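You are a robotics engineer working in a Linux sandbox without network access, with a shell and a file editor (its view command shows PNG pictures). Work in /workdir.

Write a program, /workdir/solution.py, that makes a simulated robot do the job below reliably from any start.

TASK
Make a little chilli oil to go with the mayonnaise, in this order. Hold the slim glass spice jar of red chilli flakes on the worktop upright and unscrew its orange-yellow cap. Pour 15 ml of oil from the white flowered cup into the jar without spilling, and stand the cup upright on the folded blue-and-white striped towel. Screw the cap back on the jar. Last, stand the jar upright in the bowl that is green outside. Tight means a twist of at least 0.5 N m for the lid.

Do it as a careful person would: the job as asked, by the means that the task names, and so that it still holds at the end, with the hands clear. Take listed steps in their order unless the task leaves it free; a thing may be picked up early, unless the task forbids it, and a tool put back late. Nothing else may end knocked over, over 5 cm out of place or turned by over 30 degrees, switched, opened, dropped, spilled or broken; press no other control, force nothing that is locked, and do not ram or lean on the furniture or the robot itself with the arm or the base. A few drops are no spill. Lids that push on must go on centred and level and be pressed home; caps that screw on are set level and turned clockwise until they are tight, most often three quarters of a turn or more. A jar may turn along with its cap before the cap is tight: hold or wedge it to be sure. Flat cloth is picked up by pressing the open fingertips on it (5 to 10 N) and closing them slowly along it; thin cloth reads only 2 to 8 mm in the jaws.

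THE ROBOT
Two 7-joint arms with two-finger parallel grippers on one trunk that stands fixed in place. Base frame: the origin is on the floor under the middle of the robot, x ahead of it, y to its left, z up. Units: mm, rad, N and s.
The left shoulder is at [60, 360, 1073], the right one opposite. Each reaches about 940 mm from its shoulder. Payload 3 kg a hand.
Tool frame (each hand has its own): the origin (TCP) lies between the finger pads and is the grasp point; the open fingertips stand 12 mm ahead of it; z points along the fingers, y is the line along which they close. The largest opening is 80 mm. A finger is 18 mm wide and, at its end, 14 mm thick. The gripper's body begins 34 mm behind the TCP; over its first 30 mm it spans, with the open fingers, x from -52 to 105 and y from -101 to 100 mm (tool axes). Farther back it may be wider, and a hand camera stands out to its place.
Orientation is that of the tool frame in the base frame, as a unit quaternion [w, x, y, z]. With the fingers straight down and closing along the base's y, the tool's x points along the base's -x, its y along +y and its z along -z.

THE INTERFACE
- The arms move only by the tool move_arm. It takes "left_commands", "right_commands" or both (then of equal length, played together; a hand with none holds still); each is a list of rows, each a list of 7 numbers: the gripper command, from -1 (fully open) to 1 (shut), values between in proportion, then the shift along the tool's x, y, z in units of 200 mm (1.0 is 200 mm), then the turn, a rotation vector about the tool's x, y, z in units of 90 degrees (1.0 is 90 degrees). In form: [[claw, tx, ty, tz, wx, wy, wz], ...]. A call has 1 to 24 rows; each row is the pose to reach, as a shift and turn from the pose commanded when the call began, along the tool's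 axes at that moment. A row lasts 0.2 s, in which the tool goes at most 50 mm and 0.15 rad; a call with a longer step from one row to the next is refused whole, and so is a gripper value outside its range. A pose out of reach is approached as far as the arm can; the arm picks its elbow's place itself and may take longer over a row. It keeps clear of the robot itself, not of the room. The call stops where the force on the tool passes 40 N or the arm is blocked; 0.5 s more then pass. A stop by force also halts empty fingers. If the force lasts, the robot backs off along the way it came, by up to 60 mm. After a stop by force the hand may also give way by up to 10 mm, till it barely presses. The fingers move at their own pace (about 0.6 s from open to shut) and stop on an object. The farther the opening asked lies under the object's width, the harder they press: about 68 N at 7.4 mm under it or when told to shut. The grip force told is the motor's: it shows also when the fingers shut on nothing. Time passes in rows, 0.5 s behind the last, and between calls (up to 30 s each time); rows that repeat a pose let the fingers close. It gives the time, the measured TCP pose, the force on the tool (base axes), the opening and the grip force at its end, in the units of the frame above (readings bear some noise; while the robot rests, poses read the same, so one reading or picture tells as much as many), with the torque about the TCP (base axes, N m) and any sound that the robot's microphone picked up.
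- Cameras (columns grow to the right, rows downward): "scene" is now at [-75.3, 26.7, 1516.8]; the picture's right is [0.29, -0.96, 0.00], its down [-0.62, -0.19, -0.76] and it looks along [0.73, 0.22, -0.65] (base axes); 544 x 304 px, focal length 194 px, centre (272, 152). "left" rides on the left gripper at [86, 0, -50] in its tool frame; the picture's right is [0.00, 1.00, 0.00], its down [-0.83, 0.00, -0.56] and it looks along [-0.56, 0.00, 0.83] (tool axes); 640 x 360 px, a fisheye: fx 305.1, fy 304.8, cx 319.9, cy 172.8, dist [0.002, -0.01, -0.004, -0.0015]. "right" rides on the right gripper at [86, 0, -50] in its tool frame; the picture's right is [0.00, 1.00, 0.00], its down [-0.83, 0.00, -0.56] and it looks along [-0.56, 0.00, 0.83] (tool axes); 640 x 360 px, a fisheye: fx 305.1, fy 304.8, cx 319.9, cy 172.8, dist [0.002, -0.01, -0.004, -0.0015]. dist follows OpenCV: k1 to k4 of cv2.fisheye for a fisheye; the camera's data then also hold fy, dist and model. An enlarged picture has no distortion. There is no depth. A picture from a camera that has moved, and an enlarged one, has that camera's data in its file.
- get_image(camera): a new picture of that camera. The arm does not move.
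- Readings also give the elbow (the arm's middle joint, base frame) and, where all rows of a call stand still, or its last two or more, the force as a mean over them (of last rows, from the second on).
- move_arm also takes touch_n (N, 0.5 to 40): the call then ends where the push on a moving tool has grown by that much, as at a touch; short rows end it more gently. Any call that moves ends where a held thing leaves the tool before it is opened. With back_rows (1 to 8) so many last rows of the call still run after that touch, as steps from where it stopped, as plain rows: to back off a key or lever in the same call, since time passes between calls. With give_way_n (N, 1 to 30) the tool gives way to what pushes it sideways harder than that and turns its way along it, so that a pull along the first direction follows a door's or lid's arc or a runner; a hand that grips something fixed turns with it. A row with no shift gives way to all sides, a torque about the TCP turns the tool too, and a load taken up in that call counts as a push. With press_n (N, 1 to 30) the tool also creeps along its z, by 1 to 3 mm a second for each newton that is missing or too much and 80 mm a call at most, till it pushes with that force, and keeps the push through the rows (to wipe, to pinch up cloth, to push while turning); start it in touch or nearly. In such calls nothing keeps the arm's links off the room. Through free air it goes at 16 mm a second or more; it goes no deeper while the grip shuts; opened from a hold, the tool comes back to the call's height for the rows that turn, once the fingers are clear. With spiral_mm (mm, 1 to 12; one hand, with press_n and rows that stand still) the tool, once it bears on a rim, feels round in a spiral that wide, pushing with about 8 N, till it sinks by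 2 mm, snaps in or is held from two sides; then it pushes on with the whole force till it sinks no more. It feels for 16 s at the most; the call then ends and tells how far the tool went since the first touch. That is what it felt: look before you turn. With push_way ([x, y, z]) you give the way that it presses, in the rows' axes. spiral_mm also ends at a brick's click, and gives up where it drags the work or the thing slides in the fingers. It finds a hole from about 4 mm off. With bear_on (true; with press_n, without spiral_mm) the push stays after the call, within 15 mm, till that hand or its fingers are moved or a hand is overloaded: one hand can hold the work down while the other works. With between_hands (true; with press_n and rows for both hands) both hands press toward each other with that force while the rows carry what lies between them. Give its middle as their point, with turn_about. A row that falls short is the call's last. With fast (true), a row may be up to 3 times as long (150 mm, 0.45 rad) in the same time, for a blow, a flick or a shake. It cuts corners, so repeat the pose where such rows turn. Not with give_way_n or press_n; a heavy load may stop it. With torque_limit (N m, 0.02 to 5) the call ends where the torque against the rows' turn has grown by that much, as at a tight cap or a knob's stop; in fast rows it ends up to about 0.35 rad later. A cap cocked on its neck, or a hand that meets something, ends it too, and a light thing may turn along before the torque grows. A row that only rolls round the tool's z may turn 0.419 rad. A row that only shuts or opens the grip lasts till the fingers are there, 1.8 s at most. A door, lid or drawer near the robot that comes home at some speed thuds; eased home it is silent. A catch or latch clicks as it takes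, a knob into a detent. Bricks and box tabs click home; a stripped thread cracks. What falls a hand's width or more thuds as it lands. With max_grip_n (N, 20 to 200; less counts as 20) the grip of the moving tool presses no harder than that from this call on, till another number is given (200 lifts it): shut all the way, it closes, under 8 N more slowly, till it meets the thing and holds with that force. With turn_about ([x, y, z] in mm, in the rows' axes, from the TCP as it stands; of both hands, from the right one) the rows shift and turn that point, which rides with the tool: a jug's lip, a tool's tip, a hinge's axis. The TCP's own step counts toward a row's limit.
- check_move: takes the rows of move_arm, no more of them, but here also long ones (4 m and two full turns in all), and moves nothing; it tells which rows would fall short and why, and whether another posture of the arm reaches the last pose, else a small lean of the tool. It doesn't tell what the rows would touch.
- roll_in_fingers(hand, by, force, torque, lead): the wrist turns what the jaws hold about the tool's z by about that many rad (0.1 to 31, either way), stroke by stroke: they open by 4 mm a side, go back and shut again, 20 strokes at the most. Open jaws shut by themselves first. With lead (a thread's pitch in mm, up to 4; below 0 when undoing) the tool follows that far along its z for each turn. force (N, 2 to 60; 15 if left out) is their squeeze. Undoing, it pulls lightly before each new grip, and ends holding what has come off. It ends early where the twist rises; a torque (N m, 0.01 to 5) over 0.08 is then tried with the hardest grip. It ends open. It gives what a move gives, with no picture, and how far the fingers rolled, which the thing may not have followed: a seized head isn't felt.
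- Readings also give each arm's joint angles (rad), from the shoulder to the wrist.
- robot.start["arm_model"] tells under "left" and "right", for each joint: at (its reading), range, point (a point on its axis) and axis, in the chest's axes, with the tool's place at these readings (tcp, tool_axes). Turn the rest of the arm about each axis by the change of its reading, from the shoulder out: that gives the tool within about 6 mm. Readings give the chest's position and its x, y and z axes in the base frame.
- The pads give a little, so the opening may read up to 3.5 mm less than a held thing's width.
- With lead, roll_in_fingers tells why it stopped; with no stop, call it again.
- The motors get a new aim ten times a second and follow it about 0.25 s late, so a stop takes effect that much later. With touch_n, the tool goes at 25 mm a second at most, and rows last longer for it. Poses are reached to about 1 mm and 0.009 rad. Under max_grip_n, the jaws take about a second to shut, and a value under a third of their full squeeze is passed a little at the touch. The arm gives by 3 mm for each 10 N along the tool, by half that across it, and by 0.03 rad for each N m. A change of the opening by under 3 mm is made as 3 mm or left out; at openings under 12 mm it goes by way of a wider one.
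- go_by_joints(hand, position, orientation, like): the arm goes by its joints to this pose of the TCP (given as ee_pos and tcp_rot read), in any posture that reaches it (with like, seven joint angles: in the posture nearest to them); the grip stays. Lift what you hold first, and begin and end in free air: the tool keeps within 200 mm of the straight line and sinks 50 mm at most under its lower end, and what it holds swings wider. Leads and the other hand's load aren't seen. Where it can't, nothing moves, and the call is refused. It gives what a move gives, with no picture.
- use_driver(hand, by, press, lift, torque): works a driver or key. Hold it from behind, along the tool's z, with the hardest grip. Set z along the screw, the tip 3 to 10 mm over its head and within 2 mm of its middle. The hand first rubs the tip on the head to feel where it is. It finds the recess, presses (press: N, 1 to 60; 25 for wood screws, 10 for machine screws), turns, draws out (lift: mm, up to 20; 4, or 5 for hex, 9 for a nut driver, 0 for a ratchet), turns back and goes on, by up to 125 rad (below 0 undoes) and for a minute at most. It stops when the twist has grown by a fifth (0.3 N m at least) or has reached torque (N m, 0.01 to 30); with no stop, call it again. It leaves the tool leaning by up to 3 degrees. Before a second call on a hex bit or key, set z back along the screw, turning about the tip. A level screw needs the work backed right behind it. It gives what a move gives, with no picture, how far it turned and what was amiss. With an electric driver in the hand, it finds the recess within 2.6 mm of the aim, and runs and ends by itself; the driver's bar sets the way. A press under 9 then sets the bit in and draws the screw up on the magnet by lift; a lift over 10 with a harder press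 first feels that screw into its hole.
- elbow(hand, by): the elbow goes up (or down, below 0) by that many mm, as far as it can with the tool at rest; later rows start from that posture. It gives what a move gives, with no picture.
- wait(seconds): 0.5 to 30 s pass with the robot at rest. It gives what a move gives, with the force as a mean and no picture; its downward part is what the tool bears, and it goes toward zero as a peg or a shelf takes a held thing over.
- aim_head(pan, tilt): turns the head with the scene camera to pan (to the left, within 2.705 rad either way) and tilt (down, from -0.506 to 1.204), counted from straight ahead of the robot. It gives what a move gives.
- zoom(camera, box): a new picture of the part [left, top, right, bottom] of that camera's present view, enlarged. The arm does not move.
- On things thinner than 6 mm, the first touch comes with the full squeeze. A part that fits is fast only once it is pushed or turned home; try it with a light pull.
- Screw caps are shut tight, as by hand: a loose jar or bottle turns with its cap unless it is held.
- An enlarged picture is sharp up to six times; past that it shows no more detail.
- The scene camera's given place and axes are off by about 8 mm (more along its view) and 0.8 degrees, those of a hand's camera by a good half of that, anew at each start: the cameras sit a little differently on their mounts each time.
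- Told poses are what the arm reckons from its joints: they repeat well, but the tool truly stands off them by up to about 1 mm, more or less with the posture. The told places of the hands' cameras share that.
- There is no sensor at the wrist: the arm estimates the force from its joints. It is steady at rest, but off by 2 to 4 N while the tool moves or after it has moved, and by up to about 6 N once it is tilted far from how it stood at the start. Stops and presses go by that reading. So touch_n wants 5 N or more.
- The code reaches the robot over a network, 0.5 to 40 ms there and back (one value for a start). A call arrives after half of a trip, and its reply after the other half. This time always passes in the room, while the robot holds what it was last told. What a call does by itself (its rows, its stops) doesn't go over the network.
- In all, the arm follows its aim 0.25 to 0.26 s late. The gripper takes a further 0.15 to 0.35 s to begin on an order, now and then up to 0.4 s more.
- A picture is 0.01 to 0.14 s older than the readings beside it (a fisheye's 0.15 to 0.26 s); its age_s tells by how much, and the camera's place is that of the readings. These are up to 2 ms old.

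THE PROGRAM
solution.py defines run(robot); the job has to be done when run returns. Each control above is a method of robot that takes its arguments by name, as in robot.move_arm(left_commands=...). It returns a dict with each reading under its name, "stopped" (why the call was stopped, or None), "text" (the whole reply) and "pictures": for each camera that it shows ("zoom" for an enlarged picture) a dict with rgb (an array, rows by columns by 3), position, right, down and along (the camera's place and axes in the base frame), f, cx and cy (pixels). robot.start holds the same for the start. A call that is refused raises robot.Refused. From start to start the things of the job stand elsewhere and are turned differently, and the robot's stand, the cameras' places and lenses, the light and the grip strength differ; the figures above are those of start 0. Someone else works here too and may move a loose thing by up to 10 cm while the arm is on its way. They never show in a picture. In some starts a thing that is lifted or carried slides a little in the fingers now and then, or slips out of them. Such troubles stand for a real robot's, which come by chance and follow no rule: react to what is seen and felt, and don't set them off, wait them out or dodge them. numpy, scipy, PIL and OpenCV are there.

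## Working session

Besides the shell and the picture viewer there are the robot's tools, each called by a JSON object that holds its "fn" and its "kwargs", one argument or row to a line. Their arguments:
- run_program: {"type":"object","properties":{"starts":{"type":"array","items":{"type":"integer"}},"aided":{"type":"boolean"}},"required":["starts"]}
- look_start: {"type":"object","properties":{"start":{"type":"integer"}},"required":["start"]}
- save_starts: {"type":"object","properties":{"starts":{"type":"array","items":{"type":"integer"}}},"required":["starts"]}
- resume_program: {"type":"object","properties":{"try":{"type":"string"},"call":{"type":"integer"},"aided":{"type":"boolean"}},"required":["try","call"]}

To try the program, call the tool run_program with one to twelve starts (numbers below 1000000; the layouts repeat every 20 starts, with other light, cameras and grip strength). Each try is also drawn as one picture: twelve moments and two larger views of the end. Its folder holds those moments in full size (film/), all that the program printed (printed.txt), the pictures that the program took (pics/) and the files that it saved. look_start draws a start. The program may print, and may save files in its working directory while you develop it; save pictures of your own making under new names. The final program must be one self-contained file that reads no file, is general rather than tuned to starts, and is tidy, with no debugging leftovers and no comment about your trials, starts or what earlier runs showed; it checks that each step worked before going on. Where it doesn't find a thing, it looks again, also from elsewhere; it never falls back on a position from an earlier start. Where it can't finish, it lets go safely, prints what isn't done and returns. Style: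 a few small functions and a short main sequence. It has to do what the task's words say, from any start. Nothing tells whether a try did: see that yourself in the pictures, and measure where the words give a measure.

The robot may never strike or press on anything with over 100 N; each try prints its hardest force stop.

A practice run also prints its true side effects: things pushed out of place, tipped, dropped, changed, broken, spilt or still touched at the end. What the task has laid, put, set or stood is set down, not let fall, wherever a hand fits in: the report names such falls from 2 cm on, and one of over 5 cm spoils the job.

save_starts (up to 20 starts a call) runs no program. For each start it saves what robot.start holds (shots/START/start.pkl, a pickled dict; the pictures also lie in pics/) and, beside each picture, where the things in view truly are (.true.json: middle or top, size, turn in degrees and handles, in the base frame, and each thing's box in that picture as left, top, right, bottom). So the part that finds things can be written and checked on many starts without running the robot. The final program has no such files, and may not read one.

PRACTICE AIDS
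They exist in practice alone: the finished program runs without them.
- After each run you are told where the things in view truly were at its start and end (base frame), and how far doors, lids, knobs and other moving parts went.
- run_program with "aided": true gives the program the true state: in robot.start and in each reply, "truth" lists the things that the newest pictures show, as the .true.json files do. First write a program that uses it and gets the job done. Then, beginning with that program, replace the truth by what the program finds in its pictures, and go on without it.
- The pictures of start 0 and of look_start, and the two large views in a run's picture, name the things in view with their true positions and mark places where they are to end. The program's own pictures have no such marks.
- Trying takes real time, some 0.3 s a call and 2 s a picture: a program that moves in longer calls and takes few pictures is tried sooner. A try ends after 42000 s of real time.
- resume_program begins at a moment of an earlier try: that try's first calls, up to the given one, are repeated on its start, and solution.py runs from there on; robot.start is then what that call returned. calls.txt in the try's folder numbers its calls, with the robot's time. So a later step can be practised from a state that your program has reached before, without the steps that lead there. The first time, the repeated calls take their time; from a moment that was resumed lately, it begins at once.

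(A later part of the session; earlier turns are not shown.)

```bash
cd /workdir; ls; ls src dev; wc -l src/*
```

```text
__pycache__
dev
log.txt
pics
runs
shots
solution.py
src
src_old2
start0
tools_list.py
dev:
__pycache__
a2.py
a3.py
base.py
build.sh
hooks.py
kin.py
layouts.py
ld.py
lg.sh
mont.py
sub.py
t_bowl.py
t_col.py
t_collect.py
t_find.py
t_handle.py
t_main.py
t_pads.py
t_reach.py
t_resume.py
t_scale.py
t_survey.py
t_torque.py
t_weigh.py

src:
10_core.py
15_find.py
20_hand.py
30_kitchen.py
40_handling.py
50_cap.py
60_pour.py
90_main.py
  161 src/10_core.py
  154 src/15_find.py
  146 src/20_hand.py
   93 src/30_kitchen.py
  125 src/40_handling.py
  148 src/50_cap.py
  125 src/60_pour.py
  107 src/90_main.py
 1059 total
```

```bash
cd /workdir; cat src/10_core.py src/15_find.py
```

```text
"""Chilli oil: open the spice jar, pour 15 ml of oil into it, shut it and stand it in the bowl.

Lengths are in mm, angles in degrees. A hand's attitude is given by its yaw (the bearing of its
camera side) and its lean about the closing line: 0 is straight down, positive lifts the camera.
"""
from contextlib import suppress
from functools import cached_property

import cv2
import numpy as np
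from scipy import ndimage
from scipy.optimize import least_squares
from scipy.spatial.transform import Rotation

TOP = 900.0                             # height of the worktop
JAR_HEIGHT, JAR_RADIUS, NECK_RADIUS = 100.0, 21.5, 16.3
CAP_HEIGHT, CAP_RADIUS, CAP_SEAT = 18.0, 19.5, 85.0
CUP_HEIGHT, CUP_RADIUS, CUP_BORE = 85.0, 37.3, 33.75
BOWL_HEIGHT, BOWL_RADIUS, BOWL_FLOOR = 68.0, 74.0, 8.0
TOWEL_HEIGHT, TOWEL_SIDE = 17.0, 160.0
UP = np.array([0.0, 0.0, 1.0])

# Ranges of hue, saturation and value, with the worktop as white.
COLOURS = {
    "yellow": ((38, 56), (0.5, 1), (0.6, 9)),
    "sheen": ((38, 70), (0.13, 1), (1, 9)),
    "red": ((-15, 18), (0.45, 1), (0.15, 9)),
    "olive": ((35, 75), (0.3, 1), (0.1, 0.55)),
    "green": ((62, 160), (0.08, 1), (0.15, 9)),
    "cream": ((25, 75), (0.05, 0.3), (0.6, 9)),
    "blue": ((208, 232), (0.3, 1), (0.25, 9)),
    "pale": ((-40, 320), (0, 0.2), (0.55, 9)),
}


class Trouble(Exception):
    """A step could not be done."""


# ---------------------------------------------------------------- geometry

def heading(angle):
    angle = np.radians(angle)
    return np.stack([np.cos(angle), np.sin(angle), np.zeros_like(angle)], -1)


def bearing(v):
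    return np.degrees(np.arctan2(v[1], v[0]))


def wrap(angle):
    return (angle + 180) % 360 - 180


def unit(v):
    return v / np.linalg.norm(v, axis=-1, keepdims=True)


def at(place, z):
    return np.array([place[0], place[1], z], float)


def apart(a, b):
    return np.linalg.norm(np.subtract(a, b)[..., :2], axis=-1)


def attitude(yaw, lean):
    c, s = np.cos(np.radians(lean)), np.sin(np.radians(lean))
    x, z = c * heading(yaw) + s * UP, s * heading(yaw) - c * UP
    return np.column_stack([x, np.cross(z, x), z])


def ring(radius, z=0.0, n=60):
    return radius * heading(np.arange(n) * 360 / n) + z * UP


def lattice(*spans):
    return np.stack(np.meshgrid(*spans, indexing="ij"), -1).reshape(-1, 3).astype(float)


# ---------------------------------------------------------------- pictures

class View:
    """A picture with its camera's true place."""

    def __init__(self, picture, shift=0.0):
        self.rgb = picture["rgb"]
        self.origin = np.asarray(picture["position"]) + shift
        self.axes = np.column_stack([picture[k] for k in ("right", "down", "along")])
        self.focal = np.array([picture["f"], picture.get("fy", picture["f"])])
        self.centre = np.array([picture["cx"], picture["cy"]])
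        self.dist = picture["dist"] if picture.get("model") == "fisheye" else None
        self.size = np.array(self.rgb.shape[1::-1])

    def stretch(self, angle):
        return 1 + sum(k * angle ** (2 * i + 2) for i, k in enumerate(self.dist))

    def pixels(self, points):
        v = (np.asarray(points) - self.origin) @ self.axes
        if self.dist is None:
            return self.centre + self.focal * v[..., :2] / np.maximum(v[..., 2:], 1e-3)
        r = np.maximum(np.linalg.norm(v[..., :2], axis=-1, keepdims=True), 1e-9)
        angle = np.minimum(np.arctan2(r, v[..., 2:]), 1.3)
        return self.centre + self.focal * v[..., :2] / r * angle * self.stretch(angle)

    def rays(self, pixels):
        v = (np.asarray(pixels) - self.centre) / self.focal
        r = np.maximum(np.linalg.norm(v, axis=-1, keepdims=True), 1e-9)
        angle = np.arctan(r) if self.dist is None else r / self.stretch(r / self.stretch(r))
        return np.concatenate([v / r * np.sin(angle), np.cos(angle)], -1) @ self.axes.T

    def on_level(self, pixels, z):
        rays = self.rays(pixels)
        return self.origin + rays * (z - self.origin[2]) / np.minimum(rays[..., 2:], -1e-3)

    def sample(self, image, points):
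        """The image's values where these points show; 0 outside the picture."""
        return ndimage.map_coordinates(image * 1.0, np.moveaxis(self.pixels(points), -1, 0)[::-1], order=1)

    @cached_property
    def hsv(self):
        rgb = cv2.GaussianBlur(self.rgb.astype(np.float32), (0, 0), 0.7)
        pale = rgb[(rgb.min(2) > 0.7 * rgb.max(2)) & (rgb.min(2) > 50)]
        white = np.percentile(pale if len(pale) else rgb + 1, 70, axis=0).astype(np.float32)
        hsv = cv2.cvtColor(rgb / white, cv2.COLOR_RGB2HSV)
        hsv[..., 0] = (hsv[..., 0] + 40) % 360 - 40
        return hsv

    def mask(self, colour):
        low, high = np.transpose(COLOURS[colour])
        return ((self.hsv >= low) & (self.hsv <= high)).all(-1)

    @cached_property
    def edges(self):
        """Each pixel's edge as a complex number: twice its direction, and up to 1 in size."""
        shade = np.log(self.rgb.mean(2) + 20)
        slope = sum(part * ndimage.gaussian_filter(shade, 0.9, order) for part, order in ((1, (1, 0)), (-1j, (0, 1))))
        return slope ** 2 / (abs(slope) ** 2 + 0.012 ** 2)

    def follows(self, curves):
        """How well the picture's edges run along each point of these curves, from -1 to 1."""
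        way = np.gradient(self.pixels(curves) @ [1, 1j], axis=-1)
        return (self.sample(self.edges, curves) * np.exp(-2j * np.angle(way))).real

    def trace(self, curve, reach):
        """The rays to the sharpest edge that runs within so many pixels of a curve."""
        middle = self.pixels(curve)
        across = unit(np.gradient(middle, axis=0))[:, ::-1] * [1, -1]
        pixels = middle[:, None] + np.arange(-reach, reach, 0.2)[:, None] * across[:, None]
        shade = ndimage.map_coordinates(np.log(self.rgb[..., 2] + 40.0), pixels.T[::-1], order=1, mode="nearest").T
        sharpest = abs(ndimage.gaussian_filter(shade, (1.5, 5), (0, 1))).argmax(1)
        return self.rays(pixels[range(len(curve)), sharpest][((middle > reach) & (middle < self.size - reach)).all(1)])


def blobs(mask, least):
    """The pixels of each patch of a mask, the largest first."""
    labels, _ = ndimage.label(mask, np.ones((3, 3)))
    sizes = np.bincount(labels.ravel())
    return [np.argwhere(labels == k)[:, ::-1] for k in np.argsort(-sizes) if k and sizes[k] >= least]


# ---------------------------------------------------------------- finding things
# Each finder yields places with a score; from 0.55 on, the picture shows the thing there.

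CAP = np.r_[ring(CAP_RADIUS, -9), ring(CAP_RADIUS, 7.5), ring(CAP_RADIUS - 1.2, 9)]


def fit_rim(view, guess, radii, span):
    """The middle of the level rim near the guess, and how well the picture shows it. No edge runs beyond a rim."""
    rim = np.array([ring(radius) for radius in radii])
    beyond = np.multiply.outer([1.17, 1.29], radii[-1] * heading(bearing(guess - view.origin) + np.linspace(-50, 50, 12)))
    for step, weight in ((span / 30, 1), (0.2, 0)):
        steps = np.arange(-span, span + step / 2, step)
        middles = guess + lattice(steps, steps, [0])[:, None, None]
        scores = view.follows(middles + rim).mean((1, 2)) - weight * view.follows(middles + beyond).clip(0).mean((1, 2))
        guess, span = middles[scores.argmax(), 0, 0], 1.6
    return guess, scores.max() / max(view.sample(np.ones(view.size[::-1]), guess + rim).mean(), 0.7)


def fit_circle(view, middle, axes, radius, reach):
    """Shift a circle till it lies on the edge near it. Returns its middle, and the share of it that fits."""
    rays, normal = view.trace(middle + ring(radius, n=240) @ axes.T, reach), axes[:, 2]

    def misfit(trial):
        way = trial - view.origin
        return np.linalg.norm(rays * (way @ normal / (rays @ normal))[:, None] - way, axis=1) - radius

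    fit = least_squares(misfit, middle, loss="cauchy", f_scale=0.15)
    return fit.x, np.mean(abs(fit.fun) < 0.3)


def fit_outline(view, patch, shape, z):
    """Slide a convex shape along a level till its outline matches the patch."""
    ways = ring(1, n=24)[:, :2].T
    seen = (patch @ ways).max(0) + 0.5

    def misfit(trial):
        return (view.pixels(at(trial, z) + shape) @ ways).max(0) - seen + trial[2]

    fit = least_squares(misfit, [*view.on_level(patch.mean(0), z)[:2], 0], loss="soft_l1", f_scale=0.7)
    blur = max(abs(fit.x[2]) - 1, 0)
    return at(fit.x, z), 1 - 4 * (2 * np.abs(fit.fun).mean() + blur) / np.sqrt(len(patch) / np.pi)


def find_cap(view, foot):
    yellow, glare = view.mask("yellow"), view.mask("sheen") | (view.rgb[..., 1] > 244)
    for mask in (yellow, ndimage.binary_propagation(yellow, mask=yellow | glare)):
        for patch in blobs(mask, 120)[:4]:
            yield fit_outline(view, patch, CAP, foot + CAP_HEIGHT / 2)


def find_mouth(view):
    flakes = ndimage.binary_dilation(view.mask("red"), iterations=2)
    for patch in blobs(flakes, 150)[:3]:
        guess = at(view.on_level(patch.mean(0), TOP + 60), TOP + JAR_HEIGHT)
        place, score = fit_rim(view, guess, (NECK_RADIUS,), 24)
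        yield place, score * min(1, 2 * view.sample(flakes, at(place, TOP + 66) + ring(10)).mean())


def find_cup(view, towel, last):
    guesses = [view.on_level(patch.mean(0), TOP + 30) for patch in blobs(view.mask("olive"), 40)[:3]]
    for guess in guesses + [last] * (last is not None):
        foot = TOP + TOWEL_HEIGHT * (towel is not None and apart(guess, towel) < 85)
        yield fit_rim(view, at(guess, foot + CUP_HEIGHT), (CUP_BORE, CUP_RADIUS), 42)


def find_bowl(view):
    green = ndimage.binary_dilation(view.mask("green"), iterations=2)
    for patch in blobs(ndimage.binary_opening(view.mask("cream"), iterations=3), 700)[:3]:
        guess = at(view.on_level(patch.mean(0), TOP + 55), TOP + BOWL_HEIGHT)
        place, score = fit_rim(view, guess, (BOWL_RADIUS,), 45)
        yield place, score * min(1.25, 5 * view.sample(green, place + ring(BOWL_RADIUS)).mean())


def find_towel(view):
    stripes = view.mask("blue")
    for patch in blobs(ndimage.binary_dilation(stripes, iterations=12), 1500)[:2]:
        points = view.on_level(patch[stripes[patch[:, 1], patch[:, 0]]], TOP + TOWEL_HEIGHT)
        middle, sides, _ = cv2.minAreaRect(points[:, :2].astype(np.float32))
        yield at(middle, TOP + TOWEL_HEIGHT), 1 - np.abs(np.subtract(sides, TOWEL_SIDE)).sum() / 70


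def find_handle(views, rim):
    """The bearing of the cup's handle: the pictures' edges must run along both sides of its bow."""
    angles, arc = np.arange(0, 360, 2.0), np.radians(np.linspace(-60, 80, 24))[:, None]
    bow = rim + heading(angles)[:, None] * (45 + 21.5 * np.cos(arc)) + (22 * np.sin(arc) - 31.5) * UP
    total = np.zeros(len(angles))
    for view in views:
        sight = view.origin - bow
        aside = 4.3 * unit(np.cross(np.gradient(bow, axis=1), sight))
        shown = apart(bow + sight * (rim - bow)[..., 2:] / sight[..., 2:], rim) > CUP_RADIUS + 3
        scores = ((view.follows(bow + aside) + view.follows(bow - aside)) * shown).sum(1) / (shown.sum(1) + 4)
        total += ndimage.maximum_filter1d(scores, 3, mode="wrap")
    return angles[total.argmax()]


def bare_worktop(view):
    """The largest pale patch that no edge cuts."""
    plain = ndimage.binary_opening(view.mask("pale") & (abs(view.edges) < 0.7), np.ones((5, 5)))
    bare = np.zeros_like(plain)
    for patch in blobs(plain, 1)[:1]:
        bare[patch[:, 1], patch[:, 0]] = True
    return ndimage.binary_closing(bare, iterations=5)


class Thing:
    """Something on the worktop, the room it takes and where it was last seen."""

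    def __init__(self, name, finder, radius, height, width=None):
        self.name, self.finder, self.radius, self.height, self.width = name, finder, radius, height, width
        self.place = None

    def spot(self, views):
        """Take the place from the best sighting; returns the pictures that show the thing there."""
        seen = [(score, place, view) for view in views for place, score in self.finder(view)
                if score > 0.55 and 280 < place[0] < 1050 and abs(place[1]) < 650]
        if seen:
            self.place = max(seen, key=lambda sighting: sighting[0])[1]
        return list({view for _, place, view in seen if apart(place, self.place) < 15})

    def bulk(self):
        """Upright cylinders (place, radius, top) that hold the thing."""
        return [(self.place, self.radius, TOP + self.height)]


class Jar(Thing):
    def __init__(self):
        super().__init__("jar", self.find, JAR_RADIUS + 2, JAR_HEIGHT + 7, 2 * CAP_RADIUS)
        self.state = "tight"            # or "loose", or "open"

    def find(self, view):
        return find_mouth(view) if self.state == "open" else find_cap(view, TOP + CAP_SEAT + 4 * (self.state == "loose"))

    def spot(self, views):
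        if self.state != "tight" and len(views) > 1:
            capped = any(score > 0.55 for view in views for _, score in find_cap(view, TOP + CAP_SEAT + 4))
            self.state = "loose" if capped else "open"
        return super().spot(views)


class Cup(Thing):
    def __init__(self, towel):
        super().__init__("cup", lambda view: find_cup(view, towel.place, self.place), 72, CUP_HEIGHT, 2 * CUP_RADIUS)
        self.handle = None

    def spot(self, views):
        views = super().spot(views)
        if views:
            self.handle = find_handle(views, self.place)
        return views

    def bulk(self):
        return [(self.place, CUP_RADIUS + 3, self.place[2]), (self.place + 54 * heading(self.handle), 20, self.place[2] - 5)]
```

```bash
cd /workdir; cat src/20_hand.py src/30_kitchen.py src/40_handling.py
```

```text
# ---------------------------------------------------------------- the hands

CLEAR = TOP + 190                       # a height at which a hand passes over the things of the job
PAD = np.array([-2.0, 46.0, 4.0])       # the middle of an open finger's dark pad, in tool axes


class Hand:
    """One arm with its gripper and camera."""

    def __init__(self, robot, name, readings):
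        self.robot, self.name, self.readings = robot, name, readings
        self.side = 1 if name == "left" else -1
        self.shoulder = np.array([60, 360 * self.side, 1073])
        self.claw = -1.0
        self.yaw = 180.0
        self.lens = np.zeros(3)         # how far the camera sits from its told place, in tool axes
        self.brightest = 0.0
        self.trail = []                 # the poses through which it has carried what it holds
        self.calibrate(View(readings["pictures"][name]))

    def call(self, tool, **arguments):
        try:
            reply = getattr(self.robot, tool)(**arguments)
        except self.robot.Refused as refusal:
            raise Trouble(f"the {self.name} arm refused: {refusal}") from None
        self.readings.update(reply)
        return reply

    def read(self, what):
        return np.array(self.readings[f"{self.name}_{what}"], float)

    @property
    def place(self):
        return self.read("ee_pos")

    @property
    def axes(self):
        return Rotation.from_quat(np.roll(self.read("tcp_rot"), -1)).as_matrix()

    @property
    def pose(self):
        """Place, yaw and lean. The yaw is counted on from the last one, so the wrist never winds up."""
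        x, y, z = self.axes.T
        self.yaw += wrap(bearing(y) + 90 - self.yaw)
        return np.r_[self.place, self.yaw, np.degrees(np.arctan2(x[2], -z[2]))]

    def rows(self, poses):
        axes, place = self.axes, self.place
        return [[self.claw, *(axes.T @ (pose[:3] - place) / 200).tolist(),
                 *(Rotation.from_matrix(axes.T @ attitude(*pose[3:])).as_rotvec(degrees=True) / 90).tolist()]
                for pose in poses]

    def follow(self, poses, **limits):
        """Go through these poses, one a row. True if nothing stopped the hand."""
        poses = [*poses, poses[-1], poses[-1]]
        for first in range(0, len(poses), 24):
            part = poses[first:first + 24]
            reply = self.call("move_arm", **{self.name + "_commands": self.rows(part)}, **limits)
            if np.abs(self.pose - part[-1]).max() > 8 or reply["stopped"]:
                return False
        return True

    def move(self, goal, speed=200.0, spin=35.0, **limits):
        """Go straight to a pose. True if nothing stopped the hand."""
        start = self.pose
        way = goal - start
        steps = int(np.ceil(5 * max(np.linalg.norm(way[:3]) / speed, np.hypot(*way[3:]) / spin, 0.1)))
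        marks = np.convolve(np.ones(steps), [1, 1] if steps > 2 else [1]).cumsum()
        return self.follow(start + np.outer(marks / marks[-1], way), **limits)

    def route(self, goal):
        """Up, over and down to a pose."""
        start, top = self.pose, max(CLEAR, min(self.place[2], goal[2]))
        if np.abs(goal - start).max() < 30:
            return [goal]
        legs = [raised(pose, top - pose[2]) for pose in (start, goal) if pose[2] < top - 1]
        return [*legs, goal]

    def can(self, first, *further):
        """Whether the arm could travel to a pose, go on through further ones and rise from the last."""
        poses, last = [self.pose], further[-1]
        for goal in (*self.route(first), *further, raised(last, max(CLEAR - last[2], 0))):
            steps = int(np.hypot(*(goal - poses[-1])[3:]) // 60) + 1
            poses += list(np.linspace(poses[-1], goal, steps + 1)[1:])
        return "every row is in reach" in self.robot.check_move(**{self.name + "_commands": self.rows(poses[1:])})["text"]

    def travel(self, goal):
        for pose in self.route(goal):
            if not self.move(pose):
                raise Trouble(f"the {self.name} hand did not get through")

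    def park(self):
        self.travel(np.array([420, 400 * self.side, TOP + 320, 180, 0]))

    def grip(self, opening, **limits):
        """Drive the jaws to an opening; returns the one they came to."""
        self.claw = 1 - opening / 40
        self.call("move_arm", **{self.name + "_commands": [[self.claw, 0, 0, 0, 0, 0, 0]]}, **limits)
        return float(self.read("opening"))

    def look_closely(self, box):
        return View(self.call("zoom", camera=self.name, box=box)["pictures"]["zoom"], self.axes @ self.lens)

    def look(self):
        picture = self.call("get_image", camera=self.name)["pictures"][self.name]
        if self.read("opening") > 79.5:
            self.calibrate(View(picture))
        return View(picture, self.axes @ self.lens)

    def calibrate(self, view):
        """The pads are dark in every picture; the rays to them tell where the camera truly sits."""
        shade = view.rgb.max(2)
        self.brightest = np.maximum(self.brightest, shade / np.percentile(shade[:, 120:520], 85))
        dark = blobs(ndimage.binary_opening(self.brightest < 0.45, np.ones((7, 7))), 900)
        across, offsets = [], []
        for side in (-1, 1):
            pad = self.place + self.axes @ (PAD * [1, side, 1])
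            patch = min(dark, key=lambda p: np.linalg.norm(p.mean(0) - view.pixels(pad)), default=[])
            if not 1400 < len(patch) < 3400:
                return
            ray = unit(view.rays(patch).mean(0))
            across.append(np.eye(3) - np.outer(ray, ray))
            offsets.append(across[-1] @ (pad - view.origin))
        self.lens = self.axes.T @ np.linalg.lstsq(np.vstack(across), np.hstack(offsets), rcond=None)[0]


def posed(place, z, yaw, lean):
    return np.array([place[0], place[1], z, yaw, lean], float)


def raised(pose, by):
    return pose + [0, 0, by, 0, 0]


def moved(pose, by):
    return pose + [by[0], by[1], 0, 0, 0]


def turned(pose, by):
    return pose + [0, 0, 0, by, 0]


def backed(pose, by):
    return pose - by * np.r_[attitude(*pose[3:])[:, 2], 0, 0]


# ---------------------------------------------------------------- the worktop

# Balls (x, y, z in tool axes, radius) that fill an open hand and its wrist.
HAND_PARTS = np.array([
    (0, 47, 2, 12), (0, -47, 2, 12), (0, 68, -22, 16), (0, -68, -22, 16), (0, 85, -54, 20), (0, -85, -54, 20),
    (0, 45, -54, 20), (0, -45, -54, 20), (-34, 0, -65, 22), (87, 0, -51, 27), (0, 0, -110, 55), (0, 0, -165, 55),
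    (0, 0, -220, 70), (0, 0, -290, 70)])

# Where the hands look at the worktop from (x, y, yaw, lean); the later ones serve when a thing is not found.
VANTAGES = [
    [("right", 540, -190, 180, 30), ("left", 540, 260, 180, 30), ("right", 610, -120, 180, 8),
     ("left", 640, 210, 180, 4)],
    [("right", 560, -330, 180, 20), ("left", 620, 90, 180, 22), ("left", 700, 130, 165, 0), ("left", 640, 380, 180, 12)],
    [("left", 470, 330, 150, 15), ("right", 470, -40, 210, 25), ("right", 480, -300, 200, 0)],
]
SPOTS = lattice(np.arange(280, 900, 10), np.arange(-400, 500, 10), [TOP])


def room(poses, bulks):
    """The least gap between a hand at these poses and upright cylinders."""
    balls = np.array([pose[:3] + HAND_PARTS[:, :3] @ attitude(*pose[3:]).T for pose in poses])
    return min((np.maximum(apart(balls, place) - radius, balls[..., 2] - top) - HAND_PARTS[:, 3]).min()
               for place, radius, top in bulks)


def gap(places, bulks):
    """The least level distance between these places and upright cylinders."""
    return min(np.min(apart(places, place)) - radius for place, radius, _ in bulks)


class Kitchen:
    """The two hands and what is known of the things."""

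    def __init__(self, robot):
        readings = dict(robot.start)
        self.left, self.right = Hand(robot, "left", readings), Hand(robot, "right", readings)
        self.cap = Thing("cap", lambda view: find_cap(view, TOP), CAP_RADIUS, CAP_HEIGHT, 2 * CAP_RADIUS)
        self.bowl = Thing("bowl", find_bowl, BOWL_RADIUS + 2, BOWL_HEIGHT)
        self.towel = Thing("towel", find_towel, 0.7 * TOWEL_SIDE, TOWEL_HEIGHT)
        self.jar, self.cup = Jar(), Cup(self.towel)
        self.leeway = None              # for each of the SPOTS, how far the worktop is bare round it
        self.shunned = []               # spots that no hand could bring a thing to
        self.oil_to_keep = None         # the depth of oil that is to stay in the cup

    def park(self):
        self.right.park()
        self.left.park()

    def survey(self):
        """Find the things and map the bare worktop."""
        views, missing = [], [self.jar, self.cap, self.towel, self.cup, self.bowl]
        for vantages in VANTAGES:
            for name, x, y, yaw, lean in vantages:
                hand = getattr(self, name)
                hand.travel(np.array([x, y, TOP + 320, yaw, lean]))
                views.append(hand.look())
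                if vantages is not VANTAGES[0]:
                    hand.park()
            self.park()
            missing = [thing for thing in missing if not thing.spot(views)]
            if not missing or missing == [self.cap] and self.jar.state != "open":
                bare = np.any([view.sample(bare_worktop(view), SPOTS) > 0.5 for view in views], 0)
                self.leeway = 10 * ndimage.distance_transform_edt(np.pad(bare.reshape(-1, 90), 1))[1:-1, 1:-1].ravel()
                return
        raise Trouble(f"the {missing[-1].name} is nowhere to be seen")

    def bare_spots(self, leeway, x, y):
        """Places within these ranges with that much bare worktop round them."""
        inside = ((SPOTS >= (x[0], y[0], 0)) & (SPOTS <= (x[1], y[1], TOP)) & (SPOTS % 20 == 0)).all(1)
        return [spot for spot in SPOTS[inside & (self.leeway >= leeway)]
                if all(apart(spot, shunned) > 70 for shunned in self.shunned)]

    def others(self, *but):
        """What a hand or a carried thing must keep clear of."""
        things = [self.jar, self.cup, self.bowl] + [self.cap] * (self.jar.state == "open")
        return [bulk for thing in things if thing not in but for bulk in thing.bulk()]

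    def way(self, thing, start, goal):
        """The poses that carry a thing low from start to goal, round the others or else over them."""
        def margin(*stops):
            line = np.concatenate([np.linspace(a[:3], b[:3], 16) for a, b in zip(stops, stops[1:])])
            return gap(line, self.others(thing)) - thing.radius

        enough = min(15, margin(start, start) - 2, margin(goal, goal) - 2)
        if margin(start, goal) > enough:
            return [goal]
        vias = [via for via in self.bare_spots(20, (340, 760), (-300, 420)) if margin(start, via, goal) > enough]
        if not vias:
            return [raised(start, JAR_HEIGHT), raised(goal, JAR_HEIGHT), goal]
        via = min(vias, key=lambda via: apart(via, start[:3]) + apart(via, goal[:3]))
        return [np.r_[via[:2], (start[2:] + goal[2:]) / 2], goal]


# ---------------------------------------------------------------- taking, carrying and setting down

LIFT = 25                               # things are carried this low over the worktop


def sight(hand, thing, vantage):
    """Look at the thing from close by, and follow it till the hand is lined up. Returns how far it was off."""
    planned = thing.place
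    for _ in range(3):
        before = thing.place
        hand.travel(moved(vantage, before - planned))
        if not thing.spot([hand.look()]) or apart(thing.place, planned) > 25:
            raise Trouble(f"the {thing.name} is not where it was")
        if apart(thing.place, before) < 4:
            break
    return thing.place - planned


def take(hand, thing, pose, standoff=60, width=None, vantage=None):
    """Correct the pose by a close look, go in and grip. Returns the pose."""
    pose = moved(pose, sight(hand, thing, backed(pose, standoff) if vantage is None else vantage))
    hand.grip(min(thing.width + 14, 80))
    if vantage is not None:
        hand.travel(backed(pose, standoff))
    hand.move(backed(pose, 35), speed=80)
    if not hand.move(pose, touch_n=12):
        raise Trouble(f"the hand met something at the {thing.name}")
    if abs(hand.grip(0) - (width or thing.width)) > 4:
        raise Trouble(f"the fingers missed the {thing.name}")
    hand.trail = [pose]
    return pose


def carry(hand, thing, poses):
    for pose in poses:
        if not hand.move(pose, speed=90, spin=25) or abs(hand.read("opening") - thing.width) > 8:
            raise Trouble(f"the {thing.name} slipped or met something")
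        hand.trail.append(pose)


def set_down(hand, pose):
    """Lower what the hand holds till it stands. Returns how far above the pose that was."""
    if hand.move(raised(pose, 5), touch_n=10):
        hand.move(raised(pose, -4), speed=6, touch_n=6)
    return hand.place[2] - pose[2]


def let_go(hand):
    hand.grip(min(hand.read("opening") + 14, 80))
    hand.trail = []
    hand.move(backed(hand.pose, 60), speed=100)
    hand.grip(80)


def clear_hands(kitchen):
    """Put back whatever is being carried, let go and withdraw."""
    for hand in (kitchen.right, kitchen.left):
        if len(hand.trail) > 1 and hand.read("opening") > 15:
            for pose in hand.trail[:0:-1]:
                hand.move(pose, speed=60, spin=20)
            set_down(hand, hand.trail[0])
        if hand.claw > -1:
            let_go(hand)
    kitchen.park()


def confirm(hand, thing, goal):
    thing.place = goal
    if not thing.spot([hand.look()]) or apart(thing.place, goal) > 25:
        raise Trouble(f"the {thing.name} does not stand where it was put")
    hand.park()


def ways_from_above(kitchen, thing, start, end, turns):
    """Hands and poses that could bring a thing from one gripping point to another, the handiest first."""
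    hands = sorted((kitchen.right, kitchen.left), key=lambda hand: apart([start, end], hand.shoulder).max())
    for lean in (0, -15) if min(start[2], end[2]) < TOP + 40 else (0, -15, -30):
        for hand in hands:
            here, there = (180 + bearing(place - hand.shoulder) for place in (start, end))
            if turns:
                across = [wrap(thing.handle + angle - here) for angle in (0, 180, 30, -30, 150, -150)]
                yaws = sorted(((here + by, here + by + turn) for by in across for turn in turns),
                              key=lambda pair: max(abs(pair[0] - here), abs(pair[1] - there)))[:4]
            else:
                yaws = [(here + by, there + by) for by in (0, 35, -35, 70, -70)]
            for first, last in yaws:
                yield hand, np.r_[start, first, lean], np.r_[end, last, lean]


def take_from_above(kitchen, thing, height, goal, turns=(), lift=LIFT):
    """Grip a thing at this height so that the fingers can go on to the goal. Returns the hand and both its poses."""
    bulks = kitchen.others(thing) if thing is kitchen.cup else kitchen.others(kitchen.jar, kitchen.cap)
    for hand, start, end in ways_from_above(kitchen, thing, at(thing.place, height), goal, turns):
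        if room([start, end], bulks) > 8 and hand.can(backed(start, 60), start, raised(start, lift), raised(end, lift),
                                                      end, backed(end, 60)):
            return hand, take(hand, thing, start), end
    kitchen.shunned.append(goal)
    raise Trouble(f"no hand can move the {thing.name}")


def shift(kitchen, thing, goal, turns=()):
    """Move the shut jar or the cup to another place on the worktop."""
    height = TOP + (GRIP_CAP if thing is kitchen.jar else CUP_HEIGHT - 14)
    hand, start, end = take_from_above(kitchen, thing, height, at(goal, height), turns)
    carry(hand, thing, [raised(start, LIFT), *kitchen.way(thing, raised(start, LIFT), raised(end, LIFT))])
    set_down(hand, end)
    let_go(hand)
    confirm(hand, thing, goal)


def move_cup_aside(kitchen, work_spot, poses):
    """Stand the cup clear of these poses; if possible so that the left hand can take it to pour."""
    cup = kitchen.cup
    spots = [spot for spot in kitchen.bare_spots(55, (380, 800), (-300, 330)) + [cup.place]
             if apart(spot, work_spot) > 165 and gap(spot, kitchen.others(cup)) > cup.radius + 30
             and room(poses, [(spot, cup.radius, TOP + cup.height)]) > 20]
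    if not spots:
        raise Trouble("there is no free place for the cup")

    def cost(spot):
        return apart(spot, cup.place) + 400 * (spot[1] < -150 or spot[0] > 670 + min(spot[1], 0) / 2)

    shift(kitchen, cup, min(spots, key=cost), [wrap(handle - cup.handle) for handle in (30, 60, 90)])
```

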